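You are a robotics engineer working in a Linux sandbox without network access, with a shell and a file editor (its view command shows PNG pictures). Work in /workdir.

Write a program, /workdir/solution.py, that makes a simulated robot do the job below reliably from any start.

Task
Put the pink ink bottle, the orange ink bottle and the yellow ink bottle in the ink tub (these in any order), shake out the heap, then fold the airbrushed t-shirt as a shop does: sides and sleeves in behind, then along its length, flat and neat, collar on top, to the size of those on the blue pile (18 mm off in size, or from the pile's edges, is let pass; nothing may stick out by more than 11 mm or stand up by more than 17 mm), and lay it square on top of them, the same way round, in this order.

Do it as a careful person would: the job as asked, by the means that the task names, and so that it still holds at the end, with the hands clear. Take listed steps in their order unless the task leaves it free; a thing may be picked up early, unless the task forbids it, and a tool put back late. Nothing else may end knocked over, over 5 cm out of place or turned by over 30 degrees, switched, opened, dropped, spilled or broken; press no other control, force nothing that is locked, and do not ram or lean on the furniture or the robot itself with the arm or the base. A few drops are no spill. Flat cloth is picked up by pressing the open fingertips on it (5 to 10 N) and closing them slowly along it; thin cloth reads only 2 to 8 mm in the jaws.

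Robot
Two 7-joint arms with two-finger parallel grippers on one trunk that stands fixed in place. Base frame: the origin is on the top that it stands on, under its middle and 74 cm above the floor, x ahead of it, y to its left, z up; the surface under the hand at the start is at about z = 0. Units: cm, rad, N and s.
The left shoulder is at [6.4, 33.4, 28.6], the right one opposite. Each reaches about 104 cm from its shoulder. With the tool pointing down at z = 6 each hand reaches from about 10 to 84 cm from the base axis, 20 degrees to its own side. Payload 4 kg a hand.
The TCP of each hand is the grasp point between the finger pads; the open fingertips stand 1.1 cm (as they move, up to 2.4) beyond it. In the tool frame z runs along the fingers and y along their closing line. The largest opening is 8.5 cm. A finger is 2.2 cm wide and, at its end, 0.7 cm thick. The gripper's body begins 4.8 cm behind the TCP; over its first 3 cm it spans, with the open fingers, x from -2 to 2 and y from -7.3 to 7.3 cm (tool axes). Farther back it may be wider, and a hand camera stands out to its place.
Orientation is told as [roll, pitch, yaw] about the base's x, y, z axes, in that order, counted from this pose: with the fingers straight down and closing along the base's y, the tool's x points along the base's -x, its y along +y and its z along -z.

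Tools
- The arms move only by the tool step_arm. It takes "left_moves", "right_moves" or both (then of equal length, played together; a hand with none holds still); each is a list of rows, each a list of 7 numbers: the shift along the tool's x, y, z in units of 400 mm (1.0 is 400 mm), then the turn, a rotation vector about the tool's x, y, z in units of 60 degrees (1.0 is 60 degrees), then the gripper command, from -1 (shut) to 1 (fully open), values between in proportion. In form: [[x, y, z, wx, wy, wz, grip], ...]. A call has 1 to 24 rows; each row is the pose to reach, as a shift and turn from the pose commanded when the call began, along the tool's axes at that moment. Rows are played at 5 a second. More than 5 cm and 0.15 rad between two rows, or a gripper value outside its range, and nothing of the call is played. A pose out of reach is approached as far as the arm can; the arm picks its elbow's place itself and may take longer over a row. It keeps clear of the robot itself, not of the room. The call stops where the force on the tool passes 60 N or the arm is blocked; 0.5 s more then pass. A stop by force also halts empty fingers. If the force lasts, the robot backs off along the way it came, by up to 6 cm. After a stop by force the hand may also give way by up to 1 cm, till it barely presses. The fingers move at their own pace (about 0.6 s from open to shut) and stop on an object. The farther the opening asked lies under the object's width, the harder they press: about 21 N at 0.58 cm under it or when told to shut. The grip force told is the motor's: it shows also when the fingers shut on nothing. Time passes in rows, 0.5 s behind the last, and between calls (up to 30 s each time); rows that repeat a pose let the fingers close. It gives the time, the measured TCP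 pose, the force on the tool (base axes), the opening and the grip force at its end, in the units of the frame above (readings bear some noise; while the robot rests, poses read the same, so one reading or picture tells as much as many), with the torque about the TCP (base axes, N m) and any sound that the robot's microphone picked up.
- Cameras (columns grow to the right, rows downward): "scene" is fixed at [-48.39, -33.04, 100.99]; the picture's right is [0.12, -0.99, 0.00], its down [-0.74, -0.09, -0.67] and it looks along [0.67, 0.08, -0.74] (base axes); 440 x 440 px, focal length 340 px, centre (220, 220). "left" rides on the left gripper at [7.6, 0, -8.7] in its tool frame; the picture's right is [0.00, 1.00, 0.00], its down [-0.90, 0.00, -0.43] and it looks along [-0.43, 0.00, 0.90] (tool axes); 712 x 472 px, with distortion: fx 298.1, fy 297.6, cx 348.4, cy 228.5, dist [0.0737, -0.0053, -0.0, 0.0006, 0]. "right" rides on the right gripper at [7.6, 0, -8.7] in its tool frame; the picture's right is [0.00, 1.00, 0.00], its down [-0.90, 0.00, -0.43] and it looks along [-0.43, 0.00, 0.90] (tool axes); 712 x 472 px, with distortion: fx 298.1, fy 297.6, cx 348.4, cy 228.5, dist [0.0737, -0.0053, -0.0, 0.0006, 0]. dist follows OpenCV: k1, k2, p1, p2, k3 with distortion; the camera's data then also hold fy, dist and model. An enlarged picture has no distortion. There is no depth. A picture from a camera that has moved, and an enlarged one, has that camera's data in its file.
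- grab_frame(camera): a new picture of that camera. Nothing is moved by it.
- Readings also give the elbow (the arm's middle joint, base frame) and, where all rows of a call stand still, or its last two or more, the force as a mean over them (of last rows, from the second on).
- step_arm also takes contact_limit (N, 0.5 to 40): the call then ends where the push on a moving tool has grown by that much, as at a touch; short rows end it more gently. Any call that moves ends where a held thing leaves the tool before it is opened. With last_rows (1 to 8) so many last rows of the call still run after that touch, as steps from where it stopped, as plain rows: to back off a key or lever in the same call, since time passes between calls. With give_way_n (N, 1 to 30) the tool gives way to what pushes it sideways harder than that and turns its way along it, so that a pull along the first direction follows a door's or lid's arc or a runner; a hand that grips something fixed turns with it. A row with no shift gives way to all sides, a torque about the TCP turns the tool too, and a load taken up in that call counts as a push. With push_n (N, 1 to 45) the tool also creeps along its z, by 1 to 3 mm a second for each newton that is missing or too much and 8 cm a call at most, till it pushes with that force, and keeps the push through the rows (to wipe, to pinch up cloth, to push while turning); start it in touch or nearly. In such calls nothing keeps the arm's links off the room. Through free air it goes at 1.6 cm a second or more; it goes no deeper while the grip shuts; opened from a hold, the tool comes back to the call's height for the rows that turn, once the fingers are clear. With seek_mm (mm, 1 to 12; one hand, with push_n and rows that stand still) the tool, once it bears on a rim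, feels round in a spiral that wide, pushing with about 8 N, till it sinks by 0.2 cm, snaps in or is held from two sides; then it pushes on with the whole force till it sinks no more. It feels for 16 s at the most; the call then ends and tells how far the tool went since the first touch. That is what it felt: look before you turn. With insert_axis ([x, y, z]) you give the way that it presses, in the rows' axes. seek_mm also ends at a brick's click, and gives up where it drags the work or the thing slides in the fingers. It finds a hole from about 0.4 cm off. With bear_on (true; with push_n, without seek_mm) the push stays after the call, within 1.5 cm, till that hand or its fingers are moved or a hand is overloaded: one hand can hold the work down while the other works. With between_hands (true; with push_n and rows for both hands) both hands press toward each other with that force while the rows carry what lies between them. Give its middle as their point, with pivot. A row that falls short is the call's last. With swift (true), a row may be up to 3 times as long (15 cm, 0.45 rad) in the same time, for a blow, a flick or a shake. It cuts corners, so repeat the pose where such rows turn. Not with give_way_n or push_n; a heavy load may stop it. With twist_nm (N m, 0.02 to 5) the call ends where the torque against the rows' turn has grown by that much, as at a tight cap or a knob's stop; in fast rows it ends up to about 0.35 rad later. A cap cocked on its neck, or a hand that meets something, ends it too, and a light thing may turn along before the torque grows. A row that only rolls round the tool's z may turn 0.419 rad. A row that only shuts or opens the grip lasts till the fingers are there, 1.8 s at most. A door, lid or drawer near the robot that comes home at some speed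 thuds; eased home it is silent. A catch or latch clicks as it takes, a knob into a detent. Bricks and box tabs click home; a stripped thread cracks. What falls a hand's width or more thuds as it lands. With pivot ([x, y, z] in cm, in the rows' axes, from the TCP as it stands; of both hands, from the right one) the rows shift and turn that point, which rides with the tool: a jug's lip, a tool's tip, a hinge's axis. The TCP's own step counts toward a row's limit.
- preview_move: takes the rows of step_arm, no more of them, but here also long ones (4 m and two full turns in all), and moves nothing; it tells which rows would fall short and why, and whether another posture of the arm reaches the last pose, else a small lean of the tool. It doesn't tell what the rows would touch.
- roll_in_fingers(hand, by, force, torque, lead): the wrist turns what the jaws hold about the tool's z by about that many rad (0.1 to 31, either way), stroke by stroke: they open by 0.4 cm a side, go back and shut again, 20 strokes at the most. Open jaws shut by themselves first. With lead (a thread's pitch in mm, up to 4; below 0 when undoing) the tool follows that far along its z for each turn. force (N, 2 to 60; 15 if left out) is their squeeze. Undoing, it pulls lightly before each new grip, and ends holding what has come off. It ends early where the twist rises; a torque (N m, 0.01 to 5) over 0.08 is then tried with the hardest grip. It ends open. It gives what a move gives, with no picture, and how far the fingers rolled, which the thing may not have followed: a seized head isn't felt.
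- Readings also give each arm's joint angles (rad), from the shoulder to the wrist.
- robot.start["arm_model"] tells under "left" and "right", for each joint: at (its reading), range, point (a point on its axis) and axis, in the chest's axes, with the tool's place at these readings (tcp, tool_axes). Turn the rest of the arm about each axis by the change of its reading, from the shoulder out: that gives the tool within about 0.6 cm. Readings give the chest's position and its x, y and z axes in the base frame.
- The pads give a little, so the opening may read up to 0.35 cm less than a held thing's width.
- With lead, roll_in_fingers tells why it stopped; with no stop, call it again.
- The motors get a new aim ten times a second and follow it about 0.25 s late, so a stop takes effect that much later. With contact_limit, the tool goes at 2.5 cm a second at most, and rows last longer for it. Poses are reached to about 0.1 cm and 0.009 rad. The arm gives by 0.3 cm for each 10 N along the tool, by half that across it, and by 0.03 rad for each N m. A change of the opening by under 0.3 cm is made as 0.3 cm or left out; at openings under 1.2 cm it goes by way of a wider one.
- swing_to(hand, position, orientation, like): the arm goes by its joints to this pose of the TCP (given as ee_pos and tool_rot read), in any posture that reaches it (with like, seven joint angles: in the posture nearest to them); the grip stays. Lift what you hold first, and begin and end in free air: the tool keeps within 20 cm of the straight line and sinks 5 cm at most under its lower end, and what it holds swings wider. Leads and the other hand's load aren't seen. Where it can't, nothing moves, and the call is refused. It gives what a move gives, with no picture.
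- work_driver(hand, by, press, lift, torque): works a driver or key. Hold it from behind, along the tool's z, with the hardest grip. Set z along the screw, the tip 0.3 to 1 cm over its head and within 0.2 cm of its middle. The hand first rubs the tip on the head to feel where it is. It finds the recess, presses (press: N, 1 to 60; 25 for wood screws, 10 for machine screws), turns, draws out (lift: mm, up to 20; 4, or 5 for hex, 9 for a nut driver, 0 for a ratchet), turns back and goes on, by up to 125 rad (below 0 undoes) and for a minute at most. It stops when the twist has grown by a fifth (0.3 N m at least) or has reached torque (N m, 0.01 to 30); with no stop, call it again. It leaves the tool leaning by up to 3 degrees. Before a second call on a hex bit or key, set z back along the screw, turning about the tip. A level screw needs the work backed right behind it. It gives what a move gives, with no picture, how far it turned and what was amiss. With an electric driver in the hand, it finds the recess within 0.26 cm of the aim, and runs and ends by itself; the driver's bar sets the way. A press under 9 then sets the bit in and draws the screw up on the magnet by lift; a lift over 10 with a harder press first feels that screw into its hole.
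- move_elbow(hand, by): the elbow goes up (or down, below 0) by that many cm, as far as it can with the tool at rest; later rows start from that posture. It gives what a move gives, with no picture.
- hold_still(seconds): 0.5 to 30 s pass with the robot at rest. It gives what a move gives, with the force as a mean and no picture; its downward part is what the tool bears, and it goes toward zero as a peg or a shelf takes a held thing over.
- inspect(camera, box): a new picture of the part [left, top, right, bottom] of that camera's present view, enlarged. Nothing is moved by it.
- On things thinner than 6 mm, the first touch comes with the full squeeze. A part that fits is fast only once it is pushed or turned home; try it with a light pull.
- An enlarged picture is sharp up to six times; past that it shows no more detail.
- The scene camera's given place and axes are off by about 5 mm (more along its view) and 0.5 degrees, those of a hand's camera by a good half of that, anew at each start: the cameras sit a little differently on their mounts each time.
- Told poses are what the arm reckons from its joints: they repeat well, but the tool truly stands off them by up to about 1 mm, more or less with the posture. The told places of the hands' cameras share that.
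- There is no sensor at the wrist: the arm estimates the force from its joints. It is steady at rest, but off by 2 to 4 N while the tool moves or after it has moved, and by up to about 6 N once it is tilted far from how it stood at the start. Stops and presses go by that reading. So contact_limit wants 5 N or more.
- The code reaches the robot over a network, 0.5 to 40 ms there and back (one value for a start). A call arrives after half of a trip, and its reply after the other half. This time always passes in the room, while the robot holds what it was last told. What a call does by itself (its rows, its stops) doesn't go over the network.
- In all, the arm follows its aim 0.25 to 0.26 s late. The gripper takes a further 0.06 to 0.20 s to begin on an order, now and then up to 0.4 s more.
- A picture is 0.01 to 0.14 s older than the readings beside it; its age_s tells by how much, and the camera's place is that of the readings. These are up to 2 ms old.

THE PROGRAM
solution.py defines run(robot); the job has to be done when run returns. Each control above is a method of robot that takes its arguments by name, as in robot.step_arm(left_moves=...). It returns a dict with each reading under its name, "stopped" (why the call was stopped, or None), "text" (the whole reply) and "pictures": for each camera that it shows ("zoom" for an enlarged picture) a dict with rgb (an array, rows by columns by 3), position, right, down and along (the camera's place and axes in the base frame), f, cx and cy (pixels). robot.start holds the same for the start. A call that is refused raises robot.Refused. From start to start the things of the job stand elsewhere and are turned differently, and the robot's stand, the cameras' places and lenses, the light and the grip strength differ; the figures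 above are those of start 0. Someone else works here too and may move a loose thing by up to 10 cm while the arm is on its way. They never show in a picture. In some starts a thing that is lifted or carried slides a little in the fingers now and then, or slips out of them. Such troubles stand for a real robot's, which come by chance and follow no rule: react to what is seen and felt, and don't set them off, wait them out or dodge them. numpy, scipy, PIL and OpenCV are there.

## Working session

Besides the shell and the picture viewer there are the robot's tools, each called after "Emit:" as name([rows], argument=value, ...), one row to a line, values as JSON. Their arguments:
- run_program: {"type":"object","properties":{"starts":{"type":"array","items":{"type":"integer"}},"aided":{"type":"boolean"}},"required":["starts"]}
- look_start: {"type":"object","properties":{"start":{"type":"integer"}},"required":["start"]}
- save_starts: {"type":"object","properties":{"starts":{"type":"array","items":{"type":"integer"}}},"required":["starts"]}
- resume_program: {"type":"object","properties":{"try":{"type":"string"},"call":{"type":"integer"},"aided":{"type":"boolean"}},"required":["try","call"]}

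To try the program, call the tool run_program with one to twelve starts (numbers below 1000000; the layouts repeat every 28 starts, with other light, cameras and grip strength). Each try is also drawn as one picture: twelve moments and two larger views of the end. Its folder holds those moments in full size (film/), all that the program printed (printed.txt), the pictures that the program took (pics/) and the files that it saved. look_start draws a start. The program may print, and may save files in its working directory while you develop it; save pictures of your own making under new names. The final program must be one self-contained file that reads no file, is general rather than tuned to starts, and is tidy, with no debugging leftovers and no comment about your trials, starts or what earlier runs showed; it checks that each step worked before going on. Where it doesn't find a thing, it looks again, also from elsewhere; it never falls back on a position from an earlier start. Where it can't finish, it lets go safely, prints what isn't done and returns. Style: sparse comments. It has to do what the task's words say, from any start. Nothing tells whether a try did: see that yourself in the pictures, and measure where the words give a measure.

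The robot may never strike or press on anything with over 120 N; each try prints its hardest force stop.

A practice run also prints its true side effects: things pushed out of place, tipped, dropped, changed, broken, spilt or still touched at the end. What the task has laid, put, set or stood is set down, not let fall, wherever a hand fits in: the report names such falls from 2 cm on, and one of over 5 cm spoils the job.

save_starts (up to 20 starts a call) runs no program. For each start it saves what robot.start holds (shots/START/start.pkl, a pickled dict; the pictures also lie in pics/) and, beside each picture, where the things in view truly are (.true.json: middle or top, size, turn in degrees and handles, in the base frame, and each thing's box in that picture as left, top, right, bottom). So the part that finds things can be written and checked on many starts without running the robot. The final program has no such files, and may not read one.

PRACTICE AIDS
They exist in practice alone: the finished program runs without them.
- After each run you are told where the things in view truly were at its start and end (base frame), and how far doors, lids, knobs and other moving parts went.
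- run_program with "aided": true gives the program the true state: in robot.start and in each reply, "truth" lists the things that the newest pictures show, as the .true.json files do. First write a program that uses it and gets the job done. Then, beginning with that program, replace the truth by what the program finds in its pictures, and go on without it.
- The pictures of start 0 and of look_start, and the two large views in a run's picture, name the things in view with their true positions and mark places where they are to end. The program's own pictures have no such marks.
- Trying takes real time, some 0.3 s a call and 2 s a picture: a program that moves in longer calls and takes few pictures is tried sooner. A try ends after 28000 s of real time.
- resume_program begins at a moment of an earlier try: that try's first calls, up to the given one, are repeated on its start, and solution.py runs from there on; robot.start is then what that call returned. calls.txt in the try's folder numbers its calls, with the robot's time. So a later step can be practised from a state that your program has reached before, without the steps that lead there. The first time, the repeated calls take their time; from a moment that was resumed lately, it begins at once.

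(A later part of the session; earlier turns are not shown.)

```bash
cd /workdir; cat src/p4* src/p5*
```

```text
# ---------------------------------------------------------------- the things on the bench

TUB_SIZE, TUB_HEIGHT = np.array([15., 13.]), 4.5
PILE_SIZE, PILE_HEIGHT = np.array([23., 21.]), 4.1  # the size only starts the search
BOTTLE_RADIUS, BOTTLE_HEIGHT = 1.8, 9.9


def standing(xy):
    return Block([*xy, 0], [0, 0], BOTTLE_HEIGHT + .4, BOTTLE_RADIUS)


def find_tub(room, views, near):
    grid = Grid(near, 16, .3)
    evidence = np.minimum(*(Mosaic(grid, views, z)(lambda view: 1. * view.grey() - view.bench()) for z in (.3, TUB_HEIGHT)))
    evidence[room.bench.distance(grid.xy) > 0] = 0
    tub, match = fit_rectangle(grid, evidence, TUB_SIZE, TUB_HEIGHT)
    return tub if match > .4 else None


def find_pile(views, near, height=PILE_HEIGHT):
    """The top shirt of the pile, its frame pointing from the print to the collar, and how clearly it was seen."""
    grid = Grid(near, 24, .25)
    mosaic = Mosaic(grid, views, height - 1.4)
    cloth = mosaic(lambda view: np.maximum(view.shirt(), ~view.bench() & (view.light < 4.2)))
    pile, match = fit_rectangle(grid, (2 * cloth - 1) * mosaic.seen, PILE_SIZE, height + .2, True)
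    printed = (mosaic(View.inked) > .5) & (pile.distance(grid.xy) < 0)
    if grid.area(printed) < 25:
        return pile, 0.
    quarters = np.round(wrap(angle(pile.xy - grid.xy[printed].mean(0)) - pile.frame[2]) / (np.pi / 2))
    pile.frame[2] += quarters * np.pi / 2
    pile.size = pile.size[::-1] if quarters % 2 else pile.size
    return pile, match


def find_things(room, views):
    """Enters the pile, the heap, the tub and the rags in the room; returns what was not found."""
    grid = Grid(room.bench.corners(), 2, .5)
    mosaic, on_bench = Mosaic(grid, views, 2.), room.bench.distance(grid.xy) < 1
    blue = grid.opened((mosaic(View.shirt_blue) > .7) & on_bench, 1.)
    inked = (mosaic(View.inked) > .5) & on_bench
    shirts = []
    for part in grid.parts(grid.opened(blue | inked, 2.5), 70):
        if grid.area(part & blue) > 100:
            shirts.append(part)
        else:
            whole = ndimage.binary_dilation(part, iterations=12, mask=inked)
            room.things[f'rag {len(room.things)}'] = Lump(grid.outline(whole), 5.5)
    piles = [find_pile(views, grid.xy[part].mean(0)) for part in shirts]
    if piles and max(match for _, match in piles) > .4:
        room.things['pile'] = max(piles, key=lambda found: found[1])[0]
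        heaps = [part for part in shirts if room.things['pile'].distance(grid.xy[part].mean(0)) > 0]
        if heaps:
            room.things['heap'] = Lump(grid.outline(heaps[0]), 9.)
    grey = np.minimum(mosaic(View.grey), 1 - 4 * mosaic(View.bench)) > .5
    for part in grid.parts(grid.opened(grey & (room.bench.distance(grid.xy) < -3), 2.), 50):
        tub = find_tub(room, views, grid.xy[part].mean(0))
        if tub:
            room.things['tub'] = tub
            break
    spot_bottles(room, views, INKS)
    return [name for name in ('pile', 'heap', 'tub', *INKS) if name not in room.things]


def ink_spot(room, view, ink):
    """The pixel in the middle of a bottle's coloured body, or None."""
    _, _, stats, pixels = cv2.connectedComponentsWithStats(view.inked(ink).astype(np.uint8))
    coloured = [thing for name, thing in room.things.items() if name.startswith(('pile', 'heap', 'rag'))]
    for i in 1 + np.argsort(-stats[1:, 4])[:8]:
        point, low = at_height(view.ground(pixels[i], 5.), 5.), view.ground(pixels[i], 3.)
        area = stats[i, 4] * (norm(point - view.position) / view.focal[0]) ** 2
        around = point + np.array([[1.5, 0, 0], [-1.5, 0, 0], [0, 1.5, 0], [0, -1.5, 0]])
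        if (2.5 < area < 28 and view.sees(around).all() and room.bench.distance(point) < 0
                and all(thing.distance(low) > 1.5 for thing in coloured)):
            return pixels[i]
    return None


def spot_bottles(room, views, inks):
    """Enters each bottle, as standing, where its best view shows it; returns the inks that were seen."""
    seen = []
    for ink in inks:
        places, quality = [], []
        for view in views:
            pixel = ink_spot(room, view, ink)
            if pixel is not None:
                xy = view.ground(pixel, 5.)
                places.append(xy + .5 * unit(xy - view.position[:2]))
                quality.append(view.ray(pixel)[2] ** 4 * 20 / view.position[2])
        if places:
            votes = (norm(np.array(places)[:, None] - places) < 4).sum(1)
            room.things[ink] = standing(places[np.argmax(votes + quality)])
            seen.append(ink)
    return seen


def look_round(rig):
    """Maps the bench and everything on it."""
    views = [rig.view(camera, rig.robot.start['pictures'][camera]) for camera in ('scene', *HANDS)]
    rig.room = Room(*find_bench(views))
    rig.unwind()
    views += [rig.view(hand) for hand in HANDS]
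    for thorough in (.55, .9, 1.3):
        rig.survey(views, thorough)
        rig.room, rig.posts = Room(*find_bench(views)), {}
        missing = find_things(rig.room, views)
        if not missing:
            return
    raise Failed('not found: ' + ', '.join(missing))


# ---------------------------------------------------------------- the bottles

TUB_SPOTS = np.array([[-3.4, -2.4], [3.4, -2.4], [0., 2.6]])
BOTTLE_LEANS = np.array([-.785, -.6, -.45, -.3, -.15, 0., .15, .3, .45, .6, .785, .95])
BOTTLE_HOLD, HOVER = 7., 13.


def rate_holds(room, hand, options, ignore):
    margin = np.minimum(room.margin(hand, options, ignore=ignore), room.margin(hand, changed(options, (0, 0, HOVER))))
    return np.minimum(margin, 4) + 4 * np.minimum(margin - 1, 0) - .3 * np.abs(options[..., 3] - azimuth(hand, options))


def upright_holds(room, hand, xy, z, opening, ignore):
    """For each lean of the hand, the score and the state of its best hold on a bottle that stands at xy."""
    yaw = azimuth(hand, xy) + np.arange(-2.6, 2.61, .13)
    options = state(xy, z, yaw, BOTTLE_LEANS[:, None, None] * heading(yaw), opening)
    score = rate_holds(room, hand, options, ignore)
    return score.max(1), options[np.arange(len(options)), score.argmax(1)]


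def bottle_holds(room, hand, ink):
    """As upright_holds; a lying bottle is taken aslant, so that the opposite slant stands it up."""
    bottle = room.things[ink]
    if bottle.height > BOTTLE_HEIGHT:
        return upright_holds(room, hand, bottle.xy, BOTTLE_HOLD, 6., (ink,))
    az = azimuth(hand, bottle.xy)
    yaw = az + wrap(bottle.frame[2] + np.pi * (BOTTLE_LEANS < 0) - az)
    options = state(to_world(bottle.frame, [1., 0.]), 2.55, yaw, -.785 * heading(bottle.frame[2]), 6.)
    return rate_holds(room, hand, options, (ink,)) - 99 * (np.abs(BOTTLE_LEANS) != .785), options


def plan_bottle(room, inks, spots):
    """The bottle to move next, the hand, the spot in the tub, and the states that take it and set it down."""
    options = []
    for hand in HANDS:
        puts = {spot: upright_holds(room, hand, to_world(room.things['tub'].frame, TUB_SPOTS[spot]), BOTTLE_HOLD + .4, 5., ())
                for spot in spots}
        for ink in inks:
            ease, takes = bottle_holds(room, hand, ink)
            for spot, (put_ease, put) in puts.items():
                score = ease + put_ease - 2 * np.abs(BOTTLE_LEANS)
                best = score.argmax()
                options.append((score[best], ink, hand, spot, takes[best], put[best], best))
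    score, *plan = max(options, key=lambda option: option[0])
    if score < -12:
        raise Failed('no hand can move the bottles')
    return plan


def find_bottle(rig, ink, near):
    """Looks for a bottle from two sides, which tells whether it stands or lies."""
    room, sightings, posts = rig.room, [], []
    for reach in (10, 10, 22, 40, 40):
        points = at_height(near + reach * product([-1, 0, 1], [-1, 0, 1]), 3.)
        view = rig.look(points[room.bench.distance(points) < 3], avoid=posts, apart=28.)
        posts.append(view.post)
        pixel = ink_spot(room, view, ink)
        if pixel is not None:
            sightings.append((view, pixel))
            near = view.ground(pixel, 4.)
        if len(sightings) == 2:
            break
    else:
        raise Failed(f'the {ink} bottle is not in sight')
    views = [view for view, _ in sightings]
    spread = [norm(np.subtract(*(view.ground(pixel, z) for view, pixel in sightings))) for z in (2.6, 6.2)]
    if spread[1] < spread[0]:
        spot_bottles(room, views, [ink])
        return
    body = np.mean([view.ground(pixel, 2.6) for view, pixel in sightings], 0)
    turns = np.arange(72) * np.pi / 36
    inside, outside = product(np.arange(-5.4, 3.3, .6), [-1.2, 0, 1.2]), product(np.arange(-5.4, 5.6, 1.), [-2.5, 2.5])
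    frames = at_height(np.broadcast_to(body, (72, 2)), turns)[:, None]
    score = sum(sign * view.sample(view.bench(), at_height(to_world(frames, local), BOTTLE_RADIUS)).mean(1)
                for view in views for sign, local in ((-1, inside), (1, np.vstack([outside, [[5., 0]] * 6]))))
    turn = angle((np.exp(20 * (score - score.max()))[:, None] * heading(turns)).sum(0))
    room.things[ink] = Block([*body - heading(turn), turn], [BOTTLE_HEIGHT - 2, 1.6], 2 * BOTTLE_RADIUS, 1.)


def find_tub_again(rig, view=None):
    """Updates the tub's place, with the bottles in it; returns how far it has moved."""
    room = rig.room
    old = room.things['tub']
    tub = view and find_tub(room, [view], old.xy)
    if not tub or norm(tub.xy - old.xy) > 2:
        around = at_height(old.xy + 14 * product([-1, 0, 1], [-1, 0, 1]), 2.)
        hands = [hand for hand in HANDS if rig.aim[hand][6] > 3]
        tub = find_tub(room, [rig.look(around, hands), rig.view('scene'), *([view] if view else [])], old.xy)
    if not tub:
        raise Failed('the tub is not in sight')
    if norm(tub.xy - old.xy) < 2:
        return 0.
    tub.frame[2] = old.frame[2] + wrap(2 * (tub.frame[2] - old.frame[2])) / 2
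    for ink in INKS:
        if ink in room.things and old.distance(room.things[ink].xy) < 0:
            room.things[ink] = standing(to_world(tub.frame, to_local(old.frame, room.things[ink].xy)))
    room.things['tub'] = tub
    return norm(tub.corners() - old.corners()).max()


def take_bottle(rig, ink, hand, take):
    """Picks a bottle up; False if things are not where they were."""
    room = rig.room
    rig.travel(hand, changed(take, (0, 0, HOVER), opening=OPEN), floor=18.)
    before = {name: room.things[name] for name in INKS}
    if before[ink].height > BOTTLE_HEIGHT:
        seen = spot_bottles(room, [rig.view(hand)], [name for name in INKS if before[name].height > BOTTLE_HEIGHT])
        if ink not in seen:
            find_bottle(rig, ink, before[ink].xy)
        if ink not in seen or any(norm(room.things[name].xy - before[name].xy) > 2 for name in seen):
            return False
        take = changed(take, room.things[ink].xy - take[:2])
    rig.settle(hand)
    stopped = rig.play(rig.script(hand).to({hand: [changed(take, (0, 0, 7)), take]}, 3.))
    if not stopped:
        rig.play(rig.script(hand).by(opening=0.).wait(3))
    if stopped or abs(rig.width(hand) - 2 * BOTTLE_RADIUS) > .5:
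        raise Failed(f'the {ink} bottle was missed')
    return True


def set_bottle(rig, ink, hand, spot, lean):
    """Carries the held bottle over the tub and stands it on its spot."""
    room = rig.room
    for _ in range(3):
        xy = to_world(room.things['tub'].frame, TUB_SPOTS[spot])
        put = upright_holds(room, hand, xy, BOTTLE_HOLD + .4, 5., ())[1][lean]
        rig.travel(hand, changed(put, (0, 0, HOVER), opening=0.), floor=BOTTLE_HOLD + HOVER)
        view = rig.view(hand)
        view.hiders = np.vstack([view.hiders, [[*changed(rig.aim[hand], (0, 0, z))[:3], 2.3] for z in (-6, -4, -2, 0, 2)]])
        if find_tub_again(rig, view) < 1.5 and norm(rig.aim[hand][:2] - xy) < 1:
            break
    put[:2] = to_world(room.things['tub'].frame, TUB_SPOTS[spot])
    rig.settle(hand)
    rig.play(rig.script(hand).to({hand: [changed(put, (0, 0, 9), opening=0.), changed(put, (0, 0, 2.5), opening=0.)]}))
    rig.play(rig.script(hand).by(z=put[2] - 1.8, step=.4), contact_limit=6)
    rig.play(rig.script(hand).by(opening=5.).wait(2).by((0, 0, HOVER)).by(opening=OPEN).wait(2))
    room.things[ink] = standing(put[:2])
    if not spot_bottles(room, [rig.view(hand)], [ink]) or room.things['tub'].distance(room.things[ink].xy) > -1:
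        raise Failed(f'the {ink} bottle is not in the tub')


def tidy_bottles(rig):
    room = rig.room
    for _ in range(14):
        tub = room.things['tub']
        inks = [ink for ink in INKS if tub.distance(room.things[ink].xy) > -1]
        if not inks:
            return
        gaps = np.min([room.things[ink].distance(to_world(tub.frame, TUB_SPOTS)) for ink in INKS], 0)
        ink, hand, spot, take, _, lean = plan_bottle(room, inks, np.argsort(-gaps)[:len(inks)])
        try:
            if take_bottle(rig, ink, hand, take):
                del room.things[ink]
                rig.play(rig.script(hand).by(z=BOTTLE_HOLD + HOVER + .4))
                set_bottle(rig, ink, hand, spot, lean)
        except Failed as trouble:
            print('Looking for the bottle again:', trouble)
            near = rig.aim[hand][:2].copy() if isinstance(trouble, Slipped) or ink not in room.things else room.things[ink].xy
            rig.let_go(hand, BOTTLE_HOLD)
            room.things[ink] = standing(near)
            find_bottle(rig, ink, near)
    raise Failed('the bottles are not all in the tub')

# ---------------------------------------------------------------- seeing the shirt

# The open shirt: x runs from the hem to the collar. This is its left half.
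HALF_SHIRT = np.array([[0, 0], [0, 17.1], [28.9, 17.7], [28.3, 21.9], [37, 27.2], [44.4, 14.9], [47.5, 6.7], [48.5, 5.6], [47.4, 0]])
HEM_CORNER, SLEEVE_TIP, SHOULDER_SEAM = HALF_SHIRT[[1, 4, 5]]
PRINT_AT, PRINT_RADIUS = np.array([28.5, 0.]), 8.


def resampled(polygon, step):
    closed = np.vstack([polygon, polygon[:1]])
    along = np.r_[0, np.cumsum(norm(np.diff(closed, axis=0)))]
    steps = np.arange(0, along[-1], step)
    return np.column_stack([np.interp(steps, along, closed[:, i]) for i in (0, 1)])


class Shape:
    """A region of a grid, with its outline (anticlockwise, a point each cm) and the distance from that."""

    def __init__(self, grid, mask):
        self.grid, self.mask, self.area = grid, mask, grid.area(mask)
        self.field = ndimage.gaussian_filter(grid.depth(mask), .7)
        self.slope = np.gradient(ndimage.gaussian_filter(self.field, .6 / grid.cell), grid.cell)
        outline = ndimage.gaussian_filter1d(grid.outline(mask), 1.5, axis=0, mode='wrap')
        self.outline = resampled(outline if (perp(outline) * np.roll(outline, -1, 0)).sum() > 0 else outline[::-1], 1.)

    def depth(self, xy):
        return self.grid.sample(self.field, xy, -20.)

    def inward(self, xy):
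        return unit(np.stack([self.grid.sample(slope, xy) for slope in self.slope], -1))

    def edge(self, start, direction, reach=9.):
        """Where a ray from inside leaves the region, or None."""
        ray = start + np.arange(0, reach, .1)[:, None] * direction
        outside = self.depth(ray) < 0
        return ray[outside.argmax()] if outside.any() and not outside[0] else None


def pattern():
    polygon = np.vstack([HALF_SHIRT, HALF_SHIRT[-2:0:-1] * [1, -1]])
    grid = Grid(polygon, 15, .25)
    corners = np.round((polygon - grid.origin) / grid.cell)[:, ::-1].astype(np.int32)
    return Shape(grid, cv2.fillPoly(np.zeros(grid.xy.shape[:2], np.uint8), [corners], 1) > 0)


PATTERN = pattern()


class Match:
    """A pose of the open shirt's pattern, and which points of its outline the seen outline bears out."""

    def __init__(self, shirt, frame):
        self.frame = frame = np.array(frame)
        normals = PATTERN.inward(PATTERN.outline)
        for tolerance in (1.6, 1.3, 1., 1., .8, .8, .8):
            points, turned = to_world(frame, PATTERN.outline), to_world([0, 0, frame[2]], normals)
            depth, inward = shirt.depth(points), shirt.inward(points)
            self.fits = np.exp(-.5 * (depth / tolerance) ** 2) * ((inward * turned).sum(1) > .8) * (np.abs(depth) < 2 * tolerance)
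            slope = np.column_stack([inward, (inward * perp(points - frame[:2])).sum(1)]) * self.fits[:, None]
            frame -= np.linalg.solve(slope.T @ slope + np.diag([.3, .3, 100.]), slope.T @ (depth * self.fits))
        self.stray = 4. * (PATTERN.depth(to_local(frame, shirt.samples)) < -1.2).sum()
        self.score = self.fits.sum() - .12 * self.stray
        self.print_seen = (norm(to_local(frame, shirt.printed) - PRINT_AT) < PRINT_RADIUS + 3).sum() * shirt.grid.cell ** 2

    def near(self, point, radius):
        """The share of the outline round a point of the pattern that fits."""
        return self.fits[norm(PATTERN.outline - point) < radius].mean()


class Shirt(Shape):
    """The shirt as seen from above."""

    def __init__(self, room, views, near, z=.5):
        grid = Grid(near, 32, .3)
        blocks = [thing for name, thing in room.things.items() if name not in (*HANDS, 'mast')]
        mosaic = Mosaic(grid, views, z, blocks)
        blue, inset = mosaic(View.shirt_blue), -room.bench.distance(grid.xy)
        cloth = np.where(inset > 1, mosaic(View.shirt) > .42, (blue > .7) & (inset > -4))
        cloth, blue = grid.opened(grid.closed(cloth, .6), .6), blue > .7
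        parts = sorted(grid.parts(cloth, 25), key=lambda part: -(part & blue).sum())
        if not parts or grid.area(parts[0] & blue) < 20:
            raise Failed('the shirt is not in sight')
        super().__init__(grid, ndimage.binary_fill_holes(parts[0]))
        self.printed = grid.xy[grid.opened(mosaic(View.inked) > .5, .6) & self.mask]
        spots = product(*(np.arange(low, high, 2.) for low, high in zip(self.outline.min(0), self.outline.max(0))))
        self.samples = spots[self.depth(spots) > 0]
        self.views = views

    def unseen_rim(self, room):
        """Points next to the shirt that the hands' cameras have not seen."""
        rim = self.outline - 1.5 * self.inward(self.outline)
        rim = at_height(rim[room.free(rim) > 2.5], .5)
        return rim[~np.any([view.sees(rim) for view in self.views if view.hand], 0)]

    def tips(self):
        """The corners of the outline: (point, inward direction, share of a disc round it that is cloth)."""
        disc = product(np.arange(-4.5, 4.6, .5), np.arange(-4.5, 4.6, .5))
        disc = disc[norm(disc) < 4.6]
        inside = self.depth(self.outline[:, None] + disc) > 0
        share = inside.mean(1)
        corner = (share == ndimage.minimum_filter1d(share, 9, mode='wrap')) & (share < .41)
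        return [(self.outline[i], unit(disc[inside[i]].mean(0)), share[i]) for i in np.flatnonzero(corner)]

    def match(self):
        """The pose of the open shirt that explains most of the outline."""
        chords = []
        for outline, step in ((self.outline, 2), (PATTERN.outline, 1)):
            a, b = outline[::step], np.roll(outline, -12, 0)[::step]
            chords.append(((a + b) / 2, angle(b - a), norm(b - a)))
        (middle, turn, length), (own_middle, own_turn, own_length) = chords
        i, j = np.nonzero(np.abs(length[:, None] - own_length) < 1.)
        turn = turn[i] - own_turn[j]
        frames = at_height(to_world(at_height(middle[i], turn), -own_middle[j]), turn)
        score = 3 * np.exp(-.5 * (self.depth(to_world(frames[:, None], PATTERN.outline[::3])) / 1.2) ** 2).sum(1)
        frames, score = frames[np.argsort(-score)[:900]], np.sort(score)[::-1][:900]
        score = score - .12 * 16 * (PATTERN.depth(to_local(frames[:, None], self.samples[::4])) < -2).sum(1)
        matches = []
        for _ in range(20):
            best = frames[score.argmax()]
            matches.append(Match(self, best))
            score[(norm(to_world(frames, PRINT_AT) - to_world(best, PRINT_AT)) < 2.5) & (np.abs(wrap(frames[:, 2] - best[2])) < .12)] = -1e3
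        return max(matches, key=lambda match: match.score + .1 * min(match.print_seen, 150))


def see_shirt(rig, near, z):
    """Looks at the shirt where it should be, then round about, then all over the bench."""
    room, views = rig.room, []
    near = near[room.bench.distance(near) < 4]
    for search in range(3):
        if search == 0 and len(near):
            views.append(rig.look(at_height(near, z)))
        else:
            rig.survey(views, .5 * search)
            near = room.bench.corners()
        try:
            shirt = Shirt(room, views + [rig.view('scene')], near, z)
            break
        except Failed:
            shirt = None
    if shirt is None:
        raise Failed('the shirt is not in sight')
    for _ in range(3):
        rim = shirt.unseen_rim(room)
        if len(rim) < 2:
            break
        around = (shirt.outline - 2 * shirt.inward(shirt.outline))[::8]
        beyond = rim[:, :2] - 5 * shirt.inward(rim)
        points = np.vstack([around, beyond[np.linspace(0, len(rim) - 1, len(around)).astype(int)]])
        views.append(rig.look(at_height(points, 0.), avoid=[view.post for view in views]))
        shirt = Shirt(room, views + shirt.views[-1:], shirt.outline, z)
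    return shirt
```

```bash
cd /workdir; cat src/p6*
```

```text
# ---------------------------------------------------------------- planning what the hands do with cloth

class Reach:
    """Rasters of the free part of the bench and of how easily each hand gets to a place at some heights."""
    HEIGHTS = (3., 30., 55., 72.)

    def __init__(self, room):
        self.room, self.grid = room, Grid(room.bench.corners(), 18, 3.)
        self.ease, self.fine = {}, Grid(room.bench.corners(), 18, 1.)
        posts = [room.things[name].distance(self.fine.xy) for name in (*HANDS, 'mast')]
        self.space = np.minimum(room.free(self.fine.xy), np.min(posts, 0) - 2)
        self.headroom = np.min(posts + [room.wall_gap(self.fine.xy), 7 - room.bench.distance(self.fine.xy)], 0) - 2
        spots = to_world(room.bench.frame, product(*(np.arange(-half, half, 2.) for half in room.bench.size / 2)))
        spots = spots[room.free(spots) > 1]
        self.frames = np.concatenate([at_height(spots, room.bench.frame[2] + turn) for turn in np.arange(36) * np.pi / 18])
        near = room.bench.distance(self.grid.xy) < 18
        for hand in HANDS:
            az = azimuth(hand, self.grid.xy[near])
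            for z in self.HEIGHTS:
                leans = np.arange(-.3, .76, .15) if z < 10 else np.arange(0, 1.6, .25)
                options = state(self.grid.xy[near], z, az, leans[:, None, None] * heading(az), 4.)
                ease = np.minimum(room.margin(hand, options), 8.) - (z < 10) * 7 * np.abs(leans)[:, None]
                self.ease[hand, z] = np.full(near.shape, -30.)
                self.ease[hand, z][near] = ease.max(0)

    def free(self, xy):
        return self.fine.sample(self.space, xy, -20.)

    def tall(self, xy):
        """The room for cloth to hang here."""
        return self.fine.sample(self.headroom, xy, -20.)

    def of(self, hand, xy, z=3.):
        level = min(self.HEIGHTS, key=lambda height: abs(height - z))
        return self.grid.sample(self.ease[hand, level], xy, -30.)

    def of_pair(self, a, b):
        """The ease of taking two points at once, with the better choice of hands."""
        return np.maximum(*(np.minimum(np.minimum(self.of('left', p), self.of('right', q)), uncrossed(p, q))
                            for p, q in ((a, b), (b, a))))


def uncrossed(left, right):
    """Positive where the hands can stand at these two points without the arms crossing."""
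    left, right = np.asarray(left)[..., :2], np.asarray(right)[..., :2]
    gaps = []
    for hand, own, foreign in (('left', left, right), ('right', right, left)):
        arm = own - SHOULDER[hand][:2]
        t = np.clip(((foreign - SHOULDER[hand][:2]) * arm).sum(-1) / (arm ** 2).sum(-1), 0, 1)
        side = (unit(perp(arm)) * (foreign - own)).sum(-1) * (1 if hand == 'right' else -1)
        gaps.append(norm(SHOULDER[hand][:2] + t[..., None] * arm - foreign) * np.where((side < 0) & (t < 1), -1, 1))
    return np.minimum(*gaps) - 12


def pinches(room, hand, xy, closing, slack, opening, step, ignore):
    """For each way round, the best states that put both fingertips on the point, closing about along a direction.

    The finger that lies ahead in that direction stands higher by the step."""
    found = []
    for flip in (0., np.pi):
        turn, lean = product(np.linspace(-slack, slack, 5), np.arange(-.75, .76, .075)).T
        az = azimuth(hand, xy)
        yaw = az + wrap(closing + np.pi / 2 + flip - az) + turn
        leans = lean[:, None] * heading(yaw) + step / opening * heading(closing + turn)
        tip = tip_length(opening)
        options = state(xy - tip * np.sinc(lean / np.pi)[:, None] * leans,
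                        step / 2 * (1 + 1.4 / opening) + tip * np.cos(norm(leans)) + .9 * np.abs(np.sin(lean)), yaw, leans, opening)
        margin = np.minimum(room.margin(hand, options, ignore=ignore), room.margin(hand, changed(options, (0, 0, 9))))
        score = np.minimum(margin, 6) + 3 * np.minimum(margin - 1, 0) - 7 * np.abs(lean) - 2.5 * np.abs(turn) - .5 * np.abs(yaw - az)
        best = [i for i in np.argsort(-score)[:45] if margin[i] > 0]
        if best:
            found.append((score[best], options[best]))
    return found


def grips(room, points, closings, slack, opening, hands=HANDS, step=0., ignore=()):
    """Ways to pinch one point or two, the first with one of these hands: (score, {hand: state}), in the points' order."""
    def ways(hand, i):
        return pinches(room, hand, points[i], closings[i], slack, opening, step, ignore)

    if len(points) == 1:
        return [(scores[0], {hand: states[0]}) for hand in hands for scores, states in ways(hand, 0)]
    found = []
    for first in hands:
        if uncrossed(*(points if first == 'left' else points[::-1])) > -6:
            for (one, a), (two, b) in itertools.product(ways(first, 0), ways(OTHER[first], 1)):
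                gap = arm_gap(posture(first, a)[1][:, None], posture(OTHER[first], b)[1])
                score = .5 * np.minimum(one[:, None], two) + .25 * (one[:, None] + two) + np.minimum(gap - 3, 0) - 99 * (gap < 0)
                i, j = np.unravel_index(score.argmax(), score.shape)
                if gap[i, j] > 0:
                    found.append((score[i, j], {first: a[i], OTHER[first]: b[j]}))
    return found


def with_leans(room, keys, fixed, wish=0.):
    """The hands' keys with leans that keep them clear of the room and of each other."""
    hands = sorted(keys, key=lambda hand: -norm(keys[hand][-1][:2] - SHOULDER[hand][:2]))
    other = None
    for hand in (hands + hands[:1])[:2 * len(hands) - 1]:
        keys[hand] = fit_leans(room, hand, keys[hand], fixed, other, wish=wish)[0]
        other = posture(hand, keys[hand])[1]
    return keys


def middle(states):
    return np.mean([tips_of(s) for s in states.values()], 0)


def spread_to(states, span):
    """Two hands' states, moved along the line between them to that distance."""
    centre = middle(states)
    return {hand: changed(s, centre + span / 2 * unit(s[:2] - centre) - s[:2]) for hand, s in states.items()}


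def drawing(drop, run):
    """The way (rows x, z) of a hold that draws its cloth down flat behind it, and ends at x = 0."""
    back = np.minimum(run, [run, .74 * drop + 2, .44 * drop + 2, .14 * drop + 2, 1.5, 0.])
    return np.column_stack([-back, [drop + 1.5, .8 * drop + 1, .5 * drop + 1, .15 * drop + 2, 3.4, 3.]])


def turn_between(starts, ends):
    """How far two hands turn about each other from their starts to their ends, without crossing."""
    return (wrap(angle(ends['left'] - ends['right']) - np.pi / 2)
            - wrap(angle(starts['left'][:2] - starts['right'][:2]) - np.pi / 2))


class Lay:
    """Lifting held cloth, carrying it and letting it down along a way (rows x, z) in a frame.

    drop is how far the cloth hangs down, turn how far the hold is turned while carried (None: as suits the arm)."""

    def __init__(self, starts, frame, turn, drop, way, tilt=0.):
        self.starts, self.frame, self.turn, self.drop, self.way, self.tilt = starts, frame, turn, drop, way, tilt
        self.carry, self.rows, self.score = None, None, -np.inf

    def carry_keys(self, room, bulge):
        """The keys up to where the cloth hangs ready, and the hanging cloth's gap from the robot and the bench's edge."""
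        here, ready = middle(self.starts), to_world(self.frame, [self.way[0, 0], 0.])
        halfway = (here + ready) / 2
        via = halfway + bulge * unit(halfway - np.mean([SHOULDER[hand][:2] for hand in self.starts], 0))
        t = np.array([0, 0, 0, .1, .32, .55, .78, 1])[:, None]
        path, keys = (1 - t) ** 2 * here + 2 * t * (1 - t) * via + t * t * ready, {}
        for hand, start in self.starts.items():
            keys[hand] = k = np.repeat(changed(start, opening=0.)[None], len(t), 0)
            if self.turn is None:
                k[:, :2] += path - here
                k[:, 3] = azimuth(hand, path) + (1 - .7 * t[:, 0]) * (start[3] - azimuth(hand, start))
            else:
                k[:, :2] += to_world(at_height(path, t[:, 0] * self.turn), tips_of(start) - here) - tips_of(start)
                k[:, 3] += t[:, 0] * self.turn
        ends = [k[2:, :2] for k in keys.values()]
        sheet = np.linspace(ends[0], ends[-1], 7)
        sheet = np.linspace(sheet[:, :-1], sheet[:, 1:], 3)
        below = [thing.height for thing in room.things.values() if thing.height < 12 and thing.distance(sheet).min() < 10]
        height = min(max(self.drop + 2.5 + max(below, default=0.), self.way[0, 1] + 1), 76.)
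        for k in keys.values():
            k[1:, 2] = np.maximum(k[0, 2], [k[0, 2] + 6, .5 * height, .92 * height] + [height] * 4)
        tall = min(room.things[name].distance(sheet).min() for name in (*HANDS, 'mast'))
        return keys, min(tall - 6, room.wall_gap(sheet).min() - 4, 3 - room.bench.distance(sheet).max(), 0) - .4 * len(below)

    def descent_keys(self, room, ready):
        path, keys = to_world(self.frame, self.way * [1, 0]), {}
        for hand, s in ready.items():
            keys[hand] = k = np.repeat(s[None], len(path) + 1, 0)
            k[1:, :3] = at_height(path + s[:2] - middle(ready), self.way[:, 1])
            if self.turn is None:
                k[:, 3] += azimuth(hand, k) - azimuth(hand, s)
        wish = -self.tilt * np.linspace(0, 1, len(path) + 1)[:, None] * heading(self.frame[2])
        return with_leans(room, keys, (0,), wish)

    def work_out(self, rig, span=None):
        """Finds the best way, and scores it: 0 if nothing is tight."""
        room, alone = rig.room, len(self.starts) == 1
        for bulge in (0, 16, 32, -16):
            keys, clear = self.carry_keys(room, bulge)
            if clear < -9 or clear - .01 * abs(bulge) < self.score:
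                continue
            keys = with_leans(room, keys, (0, 1))
            margin = rig.margin(subdivide(keys), alone=alone).min()
            score = clear - .01 * abs(bulge) + 1.5 * min(margin - 2, 0)
            if margin > -.3 and score > self.score:
                self.carry, self.score = keys, score
        if self.carry is not None:
            ready = {hand: k[-1] for hand, k in self.carry.items()}
            keys = self.descent_keys(room, spread_to(ready, span) if span else ready)
            margin = rig.margin(subdivide(keys), alone=alone).min()
            self.score += 1.5 * min(margin - 2, 0) - 3 * max(norm(k[-1, 4:6]) for k in keys.values()) if margin > -.3 else -np.inf
            self.rows = subdivide({hand: np.vstack([self.carry[hand], keys[hand]]) for hand in keys})
        return self.score


def places(room, reach, footprint, run):
    """The frames where a footprint (rows x, y, give) fits on the bench, and how well."""
    points = np.column_stack([np.maximum(footprint[:, 0], -run), footprint[:, 1]])
    frames, space = reach.frames, np.full(len(reach.frames), 4.)
    for i in np.argsort(-norm(points)):
        space = np.minimum(space, reach.free(to_world(frames, points[i])) + footprint[i, 2])
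        frames, space = frames[space > -2.5], space[space > -2.5]
    return frames, space + 2 * np.minimum(space - 1, 0)


def plan_lay(rig, reach, holds, drop, footprint, span=0., sides=(1,), later=(), tries=24):
    """Chooses a hold, a place for the cloth and the way there.

    The footprint is given in the lay's frame with the first hand of a hold at +y; side -1 is its mirror image.
    later: what has to be pinched next, each as (points, closing direction, slack, hands) in the same frame."""
    room, options = rig.room, []
    if not holds:
        raise Failed('the shirt is out of reach')
    for side, (run, cost) in itertools.product(sides, ((drop + 3, 0.), (.76 * drop, 3.5))):
        frames, base = places(room, reach, footprint * [1, side, 1], run)
        if not len(frames):
            continue
        for points, _, _, hands in later:
            spots = [to_world(frames, np.multiply(point, [1, side])) for point in points]
            ease = reach.of_pair(*spots) if len(spots) == 2 else np.max([reach.of(hand, spots[0]) for hand in hands], 0)
            base = base + np.minimum(ease, 5) - 5 + np.minimum(ease - 1, 0)
        back = heading(frames[:, 2])
        for hold_score, starts in holds:
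            ends = {hand: to_world(frames, [0, sign * side * span / 2]) for hand, sign in zip(starts, (1, -1))}
            ease = np.min([reach.of(hand, xy - share * run * back, z) for hand, xy in ends.items()
                           for share, z in ((0, 3), (.55, .5 * drop), (1, drop + 6))], 0)
            hanging = np.linspace(*[*ends.values(), *ends.values()][:2], 5) - run * back
            ease = np.minimum(ease, reach.tall(hanging).min(0))
            turn = np.zeros(len(frames))
            if len(starts) == 2:
                ease = np.min([ease] + [uncrossed(ends['left'] - s * back, ends['right'] - s * back) for s in (0, run)], 0)
                turn = turn_between(starts, ends)
                for hand in starts:
                    ease = np.minimum(ease, 10 * (2.7 - np.abs(starts[hand][3] + turn - azimuth(hand, ends[hand]))))
            score = hold_score + base - cost + np.minimum(ease, 5) + 2 * np.minimum(ease - 2, 0) - .7 * np.abs(turn)
            score -= .025 * norm(frames[:, :2] - run * back - middle(starts))
            for _ in range(6):
                i = score.argmax()
                options.append((score[i], side, Lay(starts, frames[i], turn[i] if span else None, drop, drawing(drop, run))))
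                score[(norm(frames[:, :2] - frames[i, :2]) < 5) & (np.abs(wrap(frames[:, 2] - frames[i, 2])) < .2)] = -1e3
    best = None
    for score, side, lay in sorted(options, key=lambda option: -option[0])[:tries]:
        if score < (best.score + 1 if best else -40):
            break
        for points, closing, slack, hands in later:
            if slack < 1:
                spots = to_world(lay.frame, np.multiply(points, [1, side]))
                ways = grips(room, spots, [lay.frame[2] + side * closing] * 2, slack, 4., hands)
                score += .6 * (max([way[0] for way in ways], default=-40) - 6)
        if score > (best.score if best else -40):
            lay.score = score + lay.work_out(rig, span)
            if lay.score > (best.score if best else -40):
                best = lay
    if best is None:
        raise Failed('no place to lay the shirt')
    return best
```

```bash
cd /workdir; sed -n 1,290p src/p7*
```

```text
# ---------------------------------------------------------------- handling the shirt

LONGEST_CHORD = 55.
LINE = np.array([[x, side * y, give] for x, y, give in ((2, 3, 0), (-12, 7, 0), (-25, 10, 1), (-38, 11, 1), (-50, 9, 1), (-56, 3, 2))
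                 for side in (-1, 0, 1)], float)
V = dict(opening=4., fold_opening=4., sweep=1.5, direct=False, press=.25, open=100, steps=3, hold_y=8., inset=2.8, hem=-1.5, collar=.5)
LAYER = .17


def along_jaws(s, vector):
    """The part of a level vector that lies along the closing line of the fingers."""
    closing = perp(heading(s[3]))
    return closing * (closing @ vector)


def closed_to(s, gap, toward):
    """The state at another opening, with the lower fingertip at its old height and the one on the side 'toward' in place."""
    axes = tool_axes(s)
    shift = (tip_length(s[6]) - tip_length(gap)) * axes[:, 2]
    shift += np.r_[along_jaws(s, toward), -abs(axes[2, 1])] * (s[6] - gap) / 2
    return changed(s, shift, opening=gap)


def lay_frame(a, b):
    """The frame of a lay that holds these two points of the pattern's left half, in the pattern's frame."""
    return np.array([*(a + b) / 2, angle(a - b) - np.pi / 2])


def footprint_of(frame):
    """The part of the pattern that trails behind such a frame; the far sleeve may lie less freely."""
    points = np.vstack([PATTERN.outline[::6], HALF_SHIRT, HALF_SHIRT * [1, -1], product([10, 25, 40], [-8, 0, 8])])
    local = to_local(frame, points)
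    return np.column_stack([np.minimum(local[:, 0], 1.), local[:, 1], np.where(points[:, 1] < -18, 4., 0.)])


class Folder:
    """Shakes the shirt out, folds it and lays it on the pile."""

    def __init__(self, rig):
        self.rig, self.room = rig, rig.room
        heap = self.room.things.pop('heap')
        self.reach = Reach(self.room)
        self.rng = np.random.default_rng()
        self.pile_hand = max(HANDS, key=lambda hand: self.reach.of(hand, self.room.things['pile'].corners()).min())
        self.width = self.room.things['pile'].size[1] + V.get('width', -.4)
        self.extra_press = 0.
        self.look(heap.xy + 17 * heading(np.arange(12) * np.pi / 6))

    def look(self, near, z=.5):
        self.shirt = see_shirt(self.rig, np.asarray(near), z)
        self.match = self.shirt.match()

    def approach(self, starts):
        """Brings the hands over their pinches."""
        rig = self.rig
        hovers = {hand: changed(s, (0, 0, 9)) for hand, s in starts.items()}
        for i, hand in enumerate([*starts, *starts]):
            if np.abs(rig.aim[hand] - hovers[hand]).max() > .6:
                rig.travel(hand, hovers[hand], gap=-.4 if i else 1.)
                rig.settle(hand)
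        if max(np.abs(rig.aim[hand] - hovers[hand]).max() for hand in starts) > 1:
            raise Failed('the arms are in each other\'s way')

    def still_there(self, hand):
        """Whether the hand's camera shows the shirt as it was last seen."""
        grid = Grid([self.rig.aim[hand][:2]], 8, .4)
        view = self.rig.view(hand)
        view.hiders = np.vstack([view.hiders, [[*changed(self.rig.aim[hand], (0, 0, z))[:3], 3.5] for z in (0, 3)]])
        mosaic = Mosaic(grid, [view], 1., [thing for name, thing in self.room.things.items() if thing.height < 12])
        depth = self.shirt.depth(grid.xy)
        clear = mosaic.seen & (np.abs(depth) > 1.5) & (self.room.bench.distance(grid.xy) < -1)
        wrong = clear & np.where(depth > 0, mosaic(View.bench) > .5, mosaic(View.shirt_blue) > .7)
        return grid.area(wrong) < 10

    def pinch(self, starts, toward=(0., 0.), feel=False, least=.12, press=0.):
        """Presses the fingertips on the cloth and closes them along it; the finger on the side 'toward' stays put."""
        rig, press = self.rig, V['press'] + self.extra_press + press
        opening = next(iter(starts.values()))[6]
        above = {hand: changed(s, (0, 0, 1.2)) for hand, s in starts.items()}
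        if rig.play(rig.script(*starts).to(above, 3.5)):
            raise Failed('something is in the way of the fingers')
        if feel:
            rig.play(rig.script(*starts).wait(4), push_n=7)
            starts = {hand: changed(s, z=max(s[2], rig.aim[hand][2] - .15)) for hand, s in starts.items()}
        script = rig.script(*starts).to({hand: changed(s, (0, 0, -press)) for hand, s in starts.items()}, .5).wait(1)
        for gap in [*np.linspace(opening, 1.5, max(int(opening - .5), 2))[1:], 0.]:
            script.to({hand: changed(closed_to(s, gap, toward), (0, 0, -press)) for hand, s in starts.items()})
        rig.play(script.wait(2))
        rig.play(rig.script(*starts).by((0, 0, 1.25 + press)))
        if min(rig.width(hand) for hand in starts) < least:
            self.extra_press = min(self.extra_press + .15, .45)
            raise Failed('the pinch missed')
        self.extra_press = 0.

    def release(self, hands, onward=(0., 0.), stroke=1.5):
        """Opens the hands; with a direction, the rear finger stays put and then strokes the held edge over."""
        script = self.rig.script(*hands)
        for _ in range(2):
            script.to({hand: closed_to(s, s[6] + V.get('open_by', 2.2), -np.asarray(onward)) for hand, s in script.last.items()})
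        script.wait(1).by((*np.multiply(onward, stroke), .2), step=1.)
        self.rig.play(script.by((0, 0, 4)).by((0, 0, 4.5), opening=OPEN))

    def stretch(self, lay, span):
        """Draws the hands apart till the cloth between them is taut, to that span at the most."""
        rig = self.rig
        now = {hand: rig.aim[hand] for hand in lay.starts}
        least = norm(np.subtract(*now.values())[:2])
        for width in np.arange(span, least + 1, -2.):
            wide = spread_to(now, width)
            if min(rig.margin(subdivide(keys)).min() for keys in
                   ({hand: [now[hand], wide[hand]] for hand in now}, lay.descent_keys(self.room, wide))) > -.3:
                if rig.play(rig.script(*now).to(wide, .5), contact_limit=V.get('taut', 5.)):
                    taut = {hand: rig.aim[hand] for hand in now}
                    rig.play(rig.script(*now).to(spread_to(taut, norm(np.subtract(*taut.values())[:2]) - 1.)))
                return

    def shake(self, hands):
        script = self.rig.script(*hands)
        for _ in range(2):
            script.by((0, 0, -9), step=14).wait(1).by((0, 0, 9), step=14).wait(1)
        if self.rig.margin(script, alone=len(hands) == 1).min() > -.3:
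            self.rig.play(script, swift=True)

    def clear_way(self, lay):
        """Takes an idle arm out of the way of a lay and of the cloth that hangs in it."""
        if len(lay.starts) == 1:
            (hand, rows), = lay.rows.items()
            cloth = np.concatenate([changed(rows[::3], (0, 0, -share * lay.drop))[:, :3] for share in (.3, .6, .9)])
            self.rig.make_room(OTHER[hand], rows, cloth)
            if self.rig.margin(lay.rows).min() < -.5:
                raise Failed('the arms are in each other\'s way')

    def take(self, lay, feel=False):
        self.approach(lay.starts)
        self.clear_way(lay)
        if not self.still_there(next(iter(lay.starts))):
            raise Failed('the shirt has been moved')
        self.pinch(lay.starts, feel=feel)

    def lay_down(self, lay, shake=True, span=None, stroke=0.):
        rig, hands = self.rig, list(lay.starts)
        rig.glide(rig.script(*hands).to({hand: keys[1:] for hand, keys in lay.carry.items()}))
        if span:
            self.stretch(lay, span)
        if shake:
            self.shake(hands)
        self.hanging()
        keys = lay.descent_keys(self.room, {hand: rig.aim[hand] for hand in hands})
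        rig.glide(rig.script(*hands).to({hand: k[1:] for hand, k in keys.items()}))
        self.release(hands, heading(lay.frame[2]) * (stroke > 0), stroke)

    def hanging(self):
        pass

    def plan_line(self, holds, drop=58.):
        return plan_lay(self.rig, self.reach, holds, drop, LINE * [drop / 58, 1, 1], later=[([[0, 0], [8 - drop, 0]], 0, 2, HANDS)])

    def recover(self):
        """After a mishap: lays down what is still held, frees the hands and finds the shirt again."""
        rig = self.rig
        holding = [hand for hand in HANDS if rig.aim[hand][6] < 1 and rig.width(hand) > .12]
        near = [self.shirt.outline[::6]] + [rig.aim[hand][:2] + 15 * heading(np.arange(6)) for hand in HANDS if rig.aim[hand][6] < 1]
        for hand in HANDS:
            if hand not in holding and rig.aim[hand][6] < OPEN:
                rig.let_go(hand)
        if len(holding) == 1 and rig.aim[holding[0]][2] > 12:
            try:
                lay = self.plan_line([(0., {holding[0]: rig.aim[holding[0]]})])
                self.clear_way(lay)
                self.lay_down(lay, shake=False)
                near, holding = [to_world(lay.frame, LINE[:, :2])], []
            except Failed:
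                pass
        if len(holding) == 2:
            rig.play(rig.script(*HANDS).by(z=min(rig.aim['left'][2], rig.aim['right'][2], 12.)))
        for hand in holding:
            rig.let_go(hand)
        self.look(np.vstack(near))

    # ---- shaking out

    def corner_holds(self, tips, inset=2.):
        points = [point + inset * inward for point, inward, _ in tips]
        if min(self.room.free(point) for point in points) < .5:
            return []
        return grips(self.room, points, [angle(inward) + np.pi / 2 for _, inward, _ in tips], .8, V['opening'])

    def line_lay(self, tips):
        """Hangs the shirt from one corner and draws it out in a line."""
        for tip in tips:
            try:
                lay = self.plan_line(self.corner_holds([tip]), 58. if self.shirt.area > 400 else 52.)
            except Failed:
                continue
            self.take(lay, feel=self.shirt.area < 520)
            self.note('line', tip[0], self.rig.width(*lay.starts))
            self.lay_down(lay)
            self.look(to_world(lay.frame, LINE[:, :2] * 1.1))
            return [lay.frame[:2]]
        raise Failed('no corner of the shirt can be taken')

    def plan_chord(self, tips):
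        slack = norm(tips[0][0] - tips[1][0]) - 3
        span = min(slack + 6, LONGEST_CHORD)
        drop, half = 38. if span > 48 else 46., span / 2 + 2
        footprint = np.array([[x, side * y, give] for x, y, give in ((1, half, 0), (1, half / 2, 0), (-.3 * drop, .8 * half, 1), (-.6 * drop, 17, 1), (-.9 * drop, 9, 3))
                              for side in (-1, 0, 1)])
        later = [([[0, side * half], [-32, -side * 6]], 0, 2, HANDS) for side in (-1, 1)]
        lay = plan_lay(self.rig, self.reach, self.corner_holds(tips), drop, footprint, span, (1, -1), later)
        return lay, footprint, min(slack + 16, LONGEST_CHORD)

    def corner_at(self, point, within):
        """The corner of the outline that stands for a corner of the pattern."""
        place = to_world(self.match.frame, point)
        tip = min(self.shirt.tips(), key=lambda tip: norm(tip[0] - place) + 15 * tip[2])
        if norm(tip[0] - place) > within:
            raise Failed('that corner does not show')
        return tip

    def plan_side(self, side, by_shoulder):
        """A lay by the hem corner and the shoulder or sleeve of one side, that ends with the print up."""
        match = self.match
        tips, a = [self.corner_at(HEM_CORNER * [1, side], 12.)], HEM_CORNER + [1.4, -1.4]
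        if by_shoulder:
            b, inward = SHOULDER_SEAM + [-2., -.6], heading(match.frame[2] - side * 2.85)
            edge = self.shirt.edge(to_world(match.frame, SHOULDER_SEAM * [1, side]) + 4 * inward, -inward, 7.)
            if edge is None or match.near([46, 11 * side], 5) < .5:
                raise Failed('that shoulder does not show')
            tips.append((edge, inward, .5))
        else:
            b = SLEEVE_TIP + [-.2, -2.]
            tips.append(self.corner_at(SLEEVE_TIP * [1, side], 11.))
        frame = lay_frame(a, b)
        footprint = footprint_of(frame)
        later = [(to_local(frame, self.fold_line(-1)), np.pi / 2 - frame[2], .25, HANDS)]
        lay = plan_lay(self.rig, self.reach, self.corner_holds(tips), -footprint[:, 0].min(), footprint, norm(a - b),
                       (side if match.print_seen > 2 else -side,), later)
        lay.score += 5 * sum(match.near(point * [1, side], 7) for point in (HEM_CORNER, b)) + 8 * by_shoulder
        return lay, footprint, norm(a - b) + .5

    def best_of(self, plan, choices):
        options = []
        for choice in choices:
            try:
                options.append(plan(*choice))
            except Failed as trouble:
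                self.note('unplanned', plan.__name__, trouble)
        return max(options, key=lambda option: option[0].score, default=None)

    def two_hand_lay(self, lay, footprint, span):
        """Returns where the hands let go."""
        self.note('lay', lay.score, lay.frame, lay.way[0], lay.drop, span, lay.starts)
        self.take(lay)
        self.lay_down(lay, span=span)
        ends = [self.rig.aim[hand][:2].copy() for hand in lay.starts]
        self.look(to_world(lay.frame, np.vstack([footprint[:, :2], footprint[:, :2] * [1, -1]]) * 1.05 + [2, 0]))
        return ends

    def is_open(self):
        return self.match.score > V['open'] and self.match.print_seen > 70 and self.shirt.area > .85 * PATTERN.area

    def next_lay(self, held, history):
        """The two-handed lay that opens the shirt further, if there is one; held is where the hands last let go."""
        tips = self.shirt.tips()
        near = [min(tips, key=lambda tip: norm(tip[0] - end) + 15 * tip[2]) for end in held]
        if self.match.score > 56 and history[-4:] != ['side'] * 4:
            plan = self.best_of(self.plan_side, itertools.product((1, -1), (True, False)))
            if plan:
                return 'side', plan
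        pairs = []
        if len(held) == 2 and self.shirt.area > 650 and history[-3:] != ['chord'] * 3:
            across = perp(unit(held[0] - held[1]))
            apex = max(tips, key=lambda tip: abs((tip[0] - held[0]) @ across) - 20 * tip[2])
            if abs((apex[0] - held[0]) @ across) > 16:
                pairs = [[tip, apex] for tip in near[::-1] if norm(tip[0] - apex[0]) > 24]
        if len(held) == 1 and (V['direct'] or history[-2:] == ['line'] * 2):
            far = max(tips, key=lambda tip: norm(tip[0] - held[0]) - 25 * tip[2])
            pairs = [[near[0], far]] if norm(far[0] - near[0][0]) > 43 else []
        for pair in pairs:
            plan = self.best_of(self.plan_chord, [[pair]])
            if plan:
                return 'chord', plan
        return 'line', None

    def unfold_step(self, held, history):
        kind, plan = self.next_lay(held, history)
        if plan:
            return kind, self.two_hand_lay(*plan)
        tips = self.shirt.tips()
```

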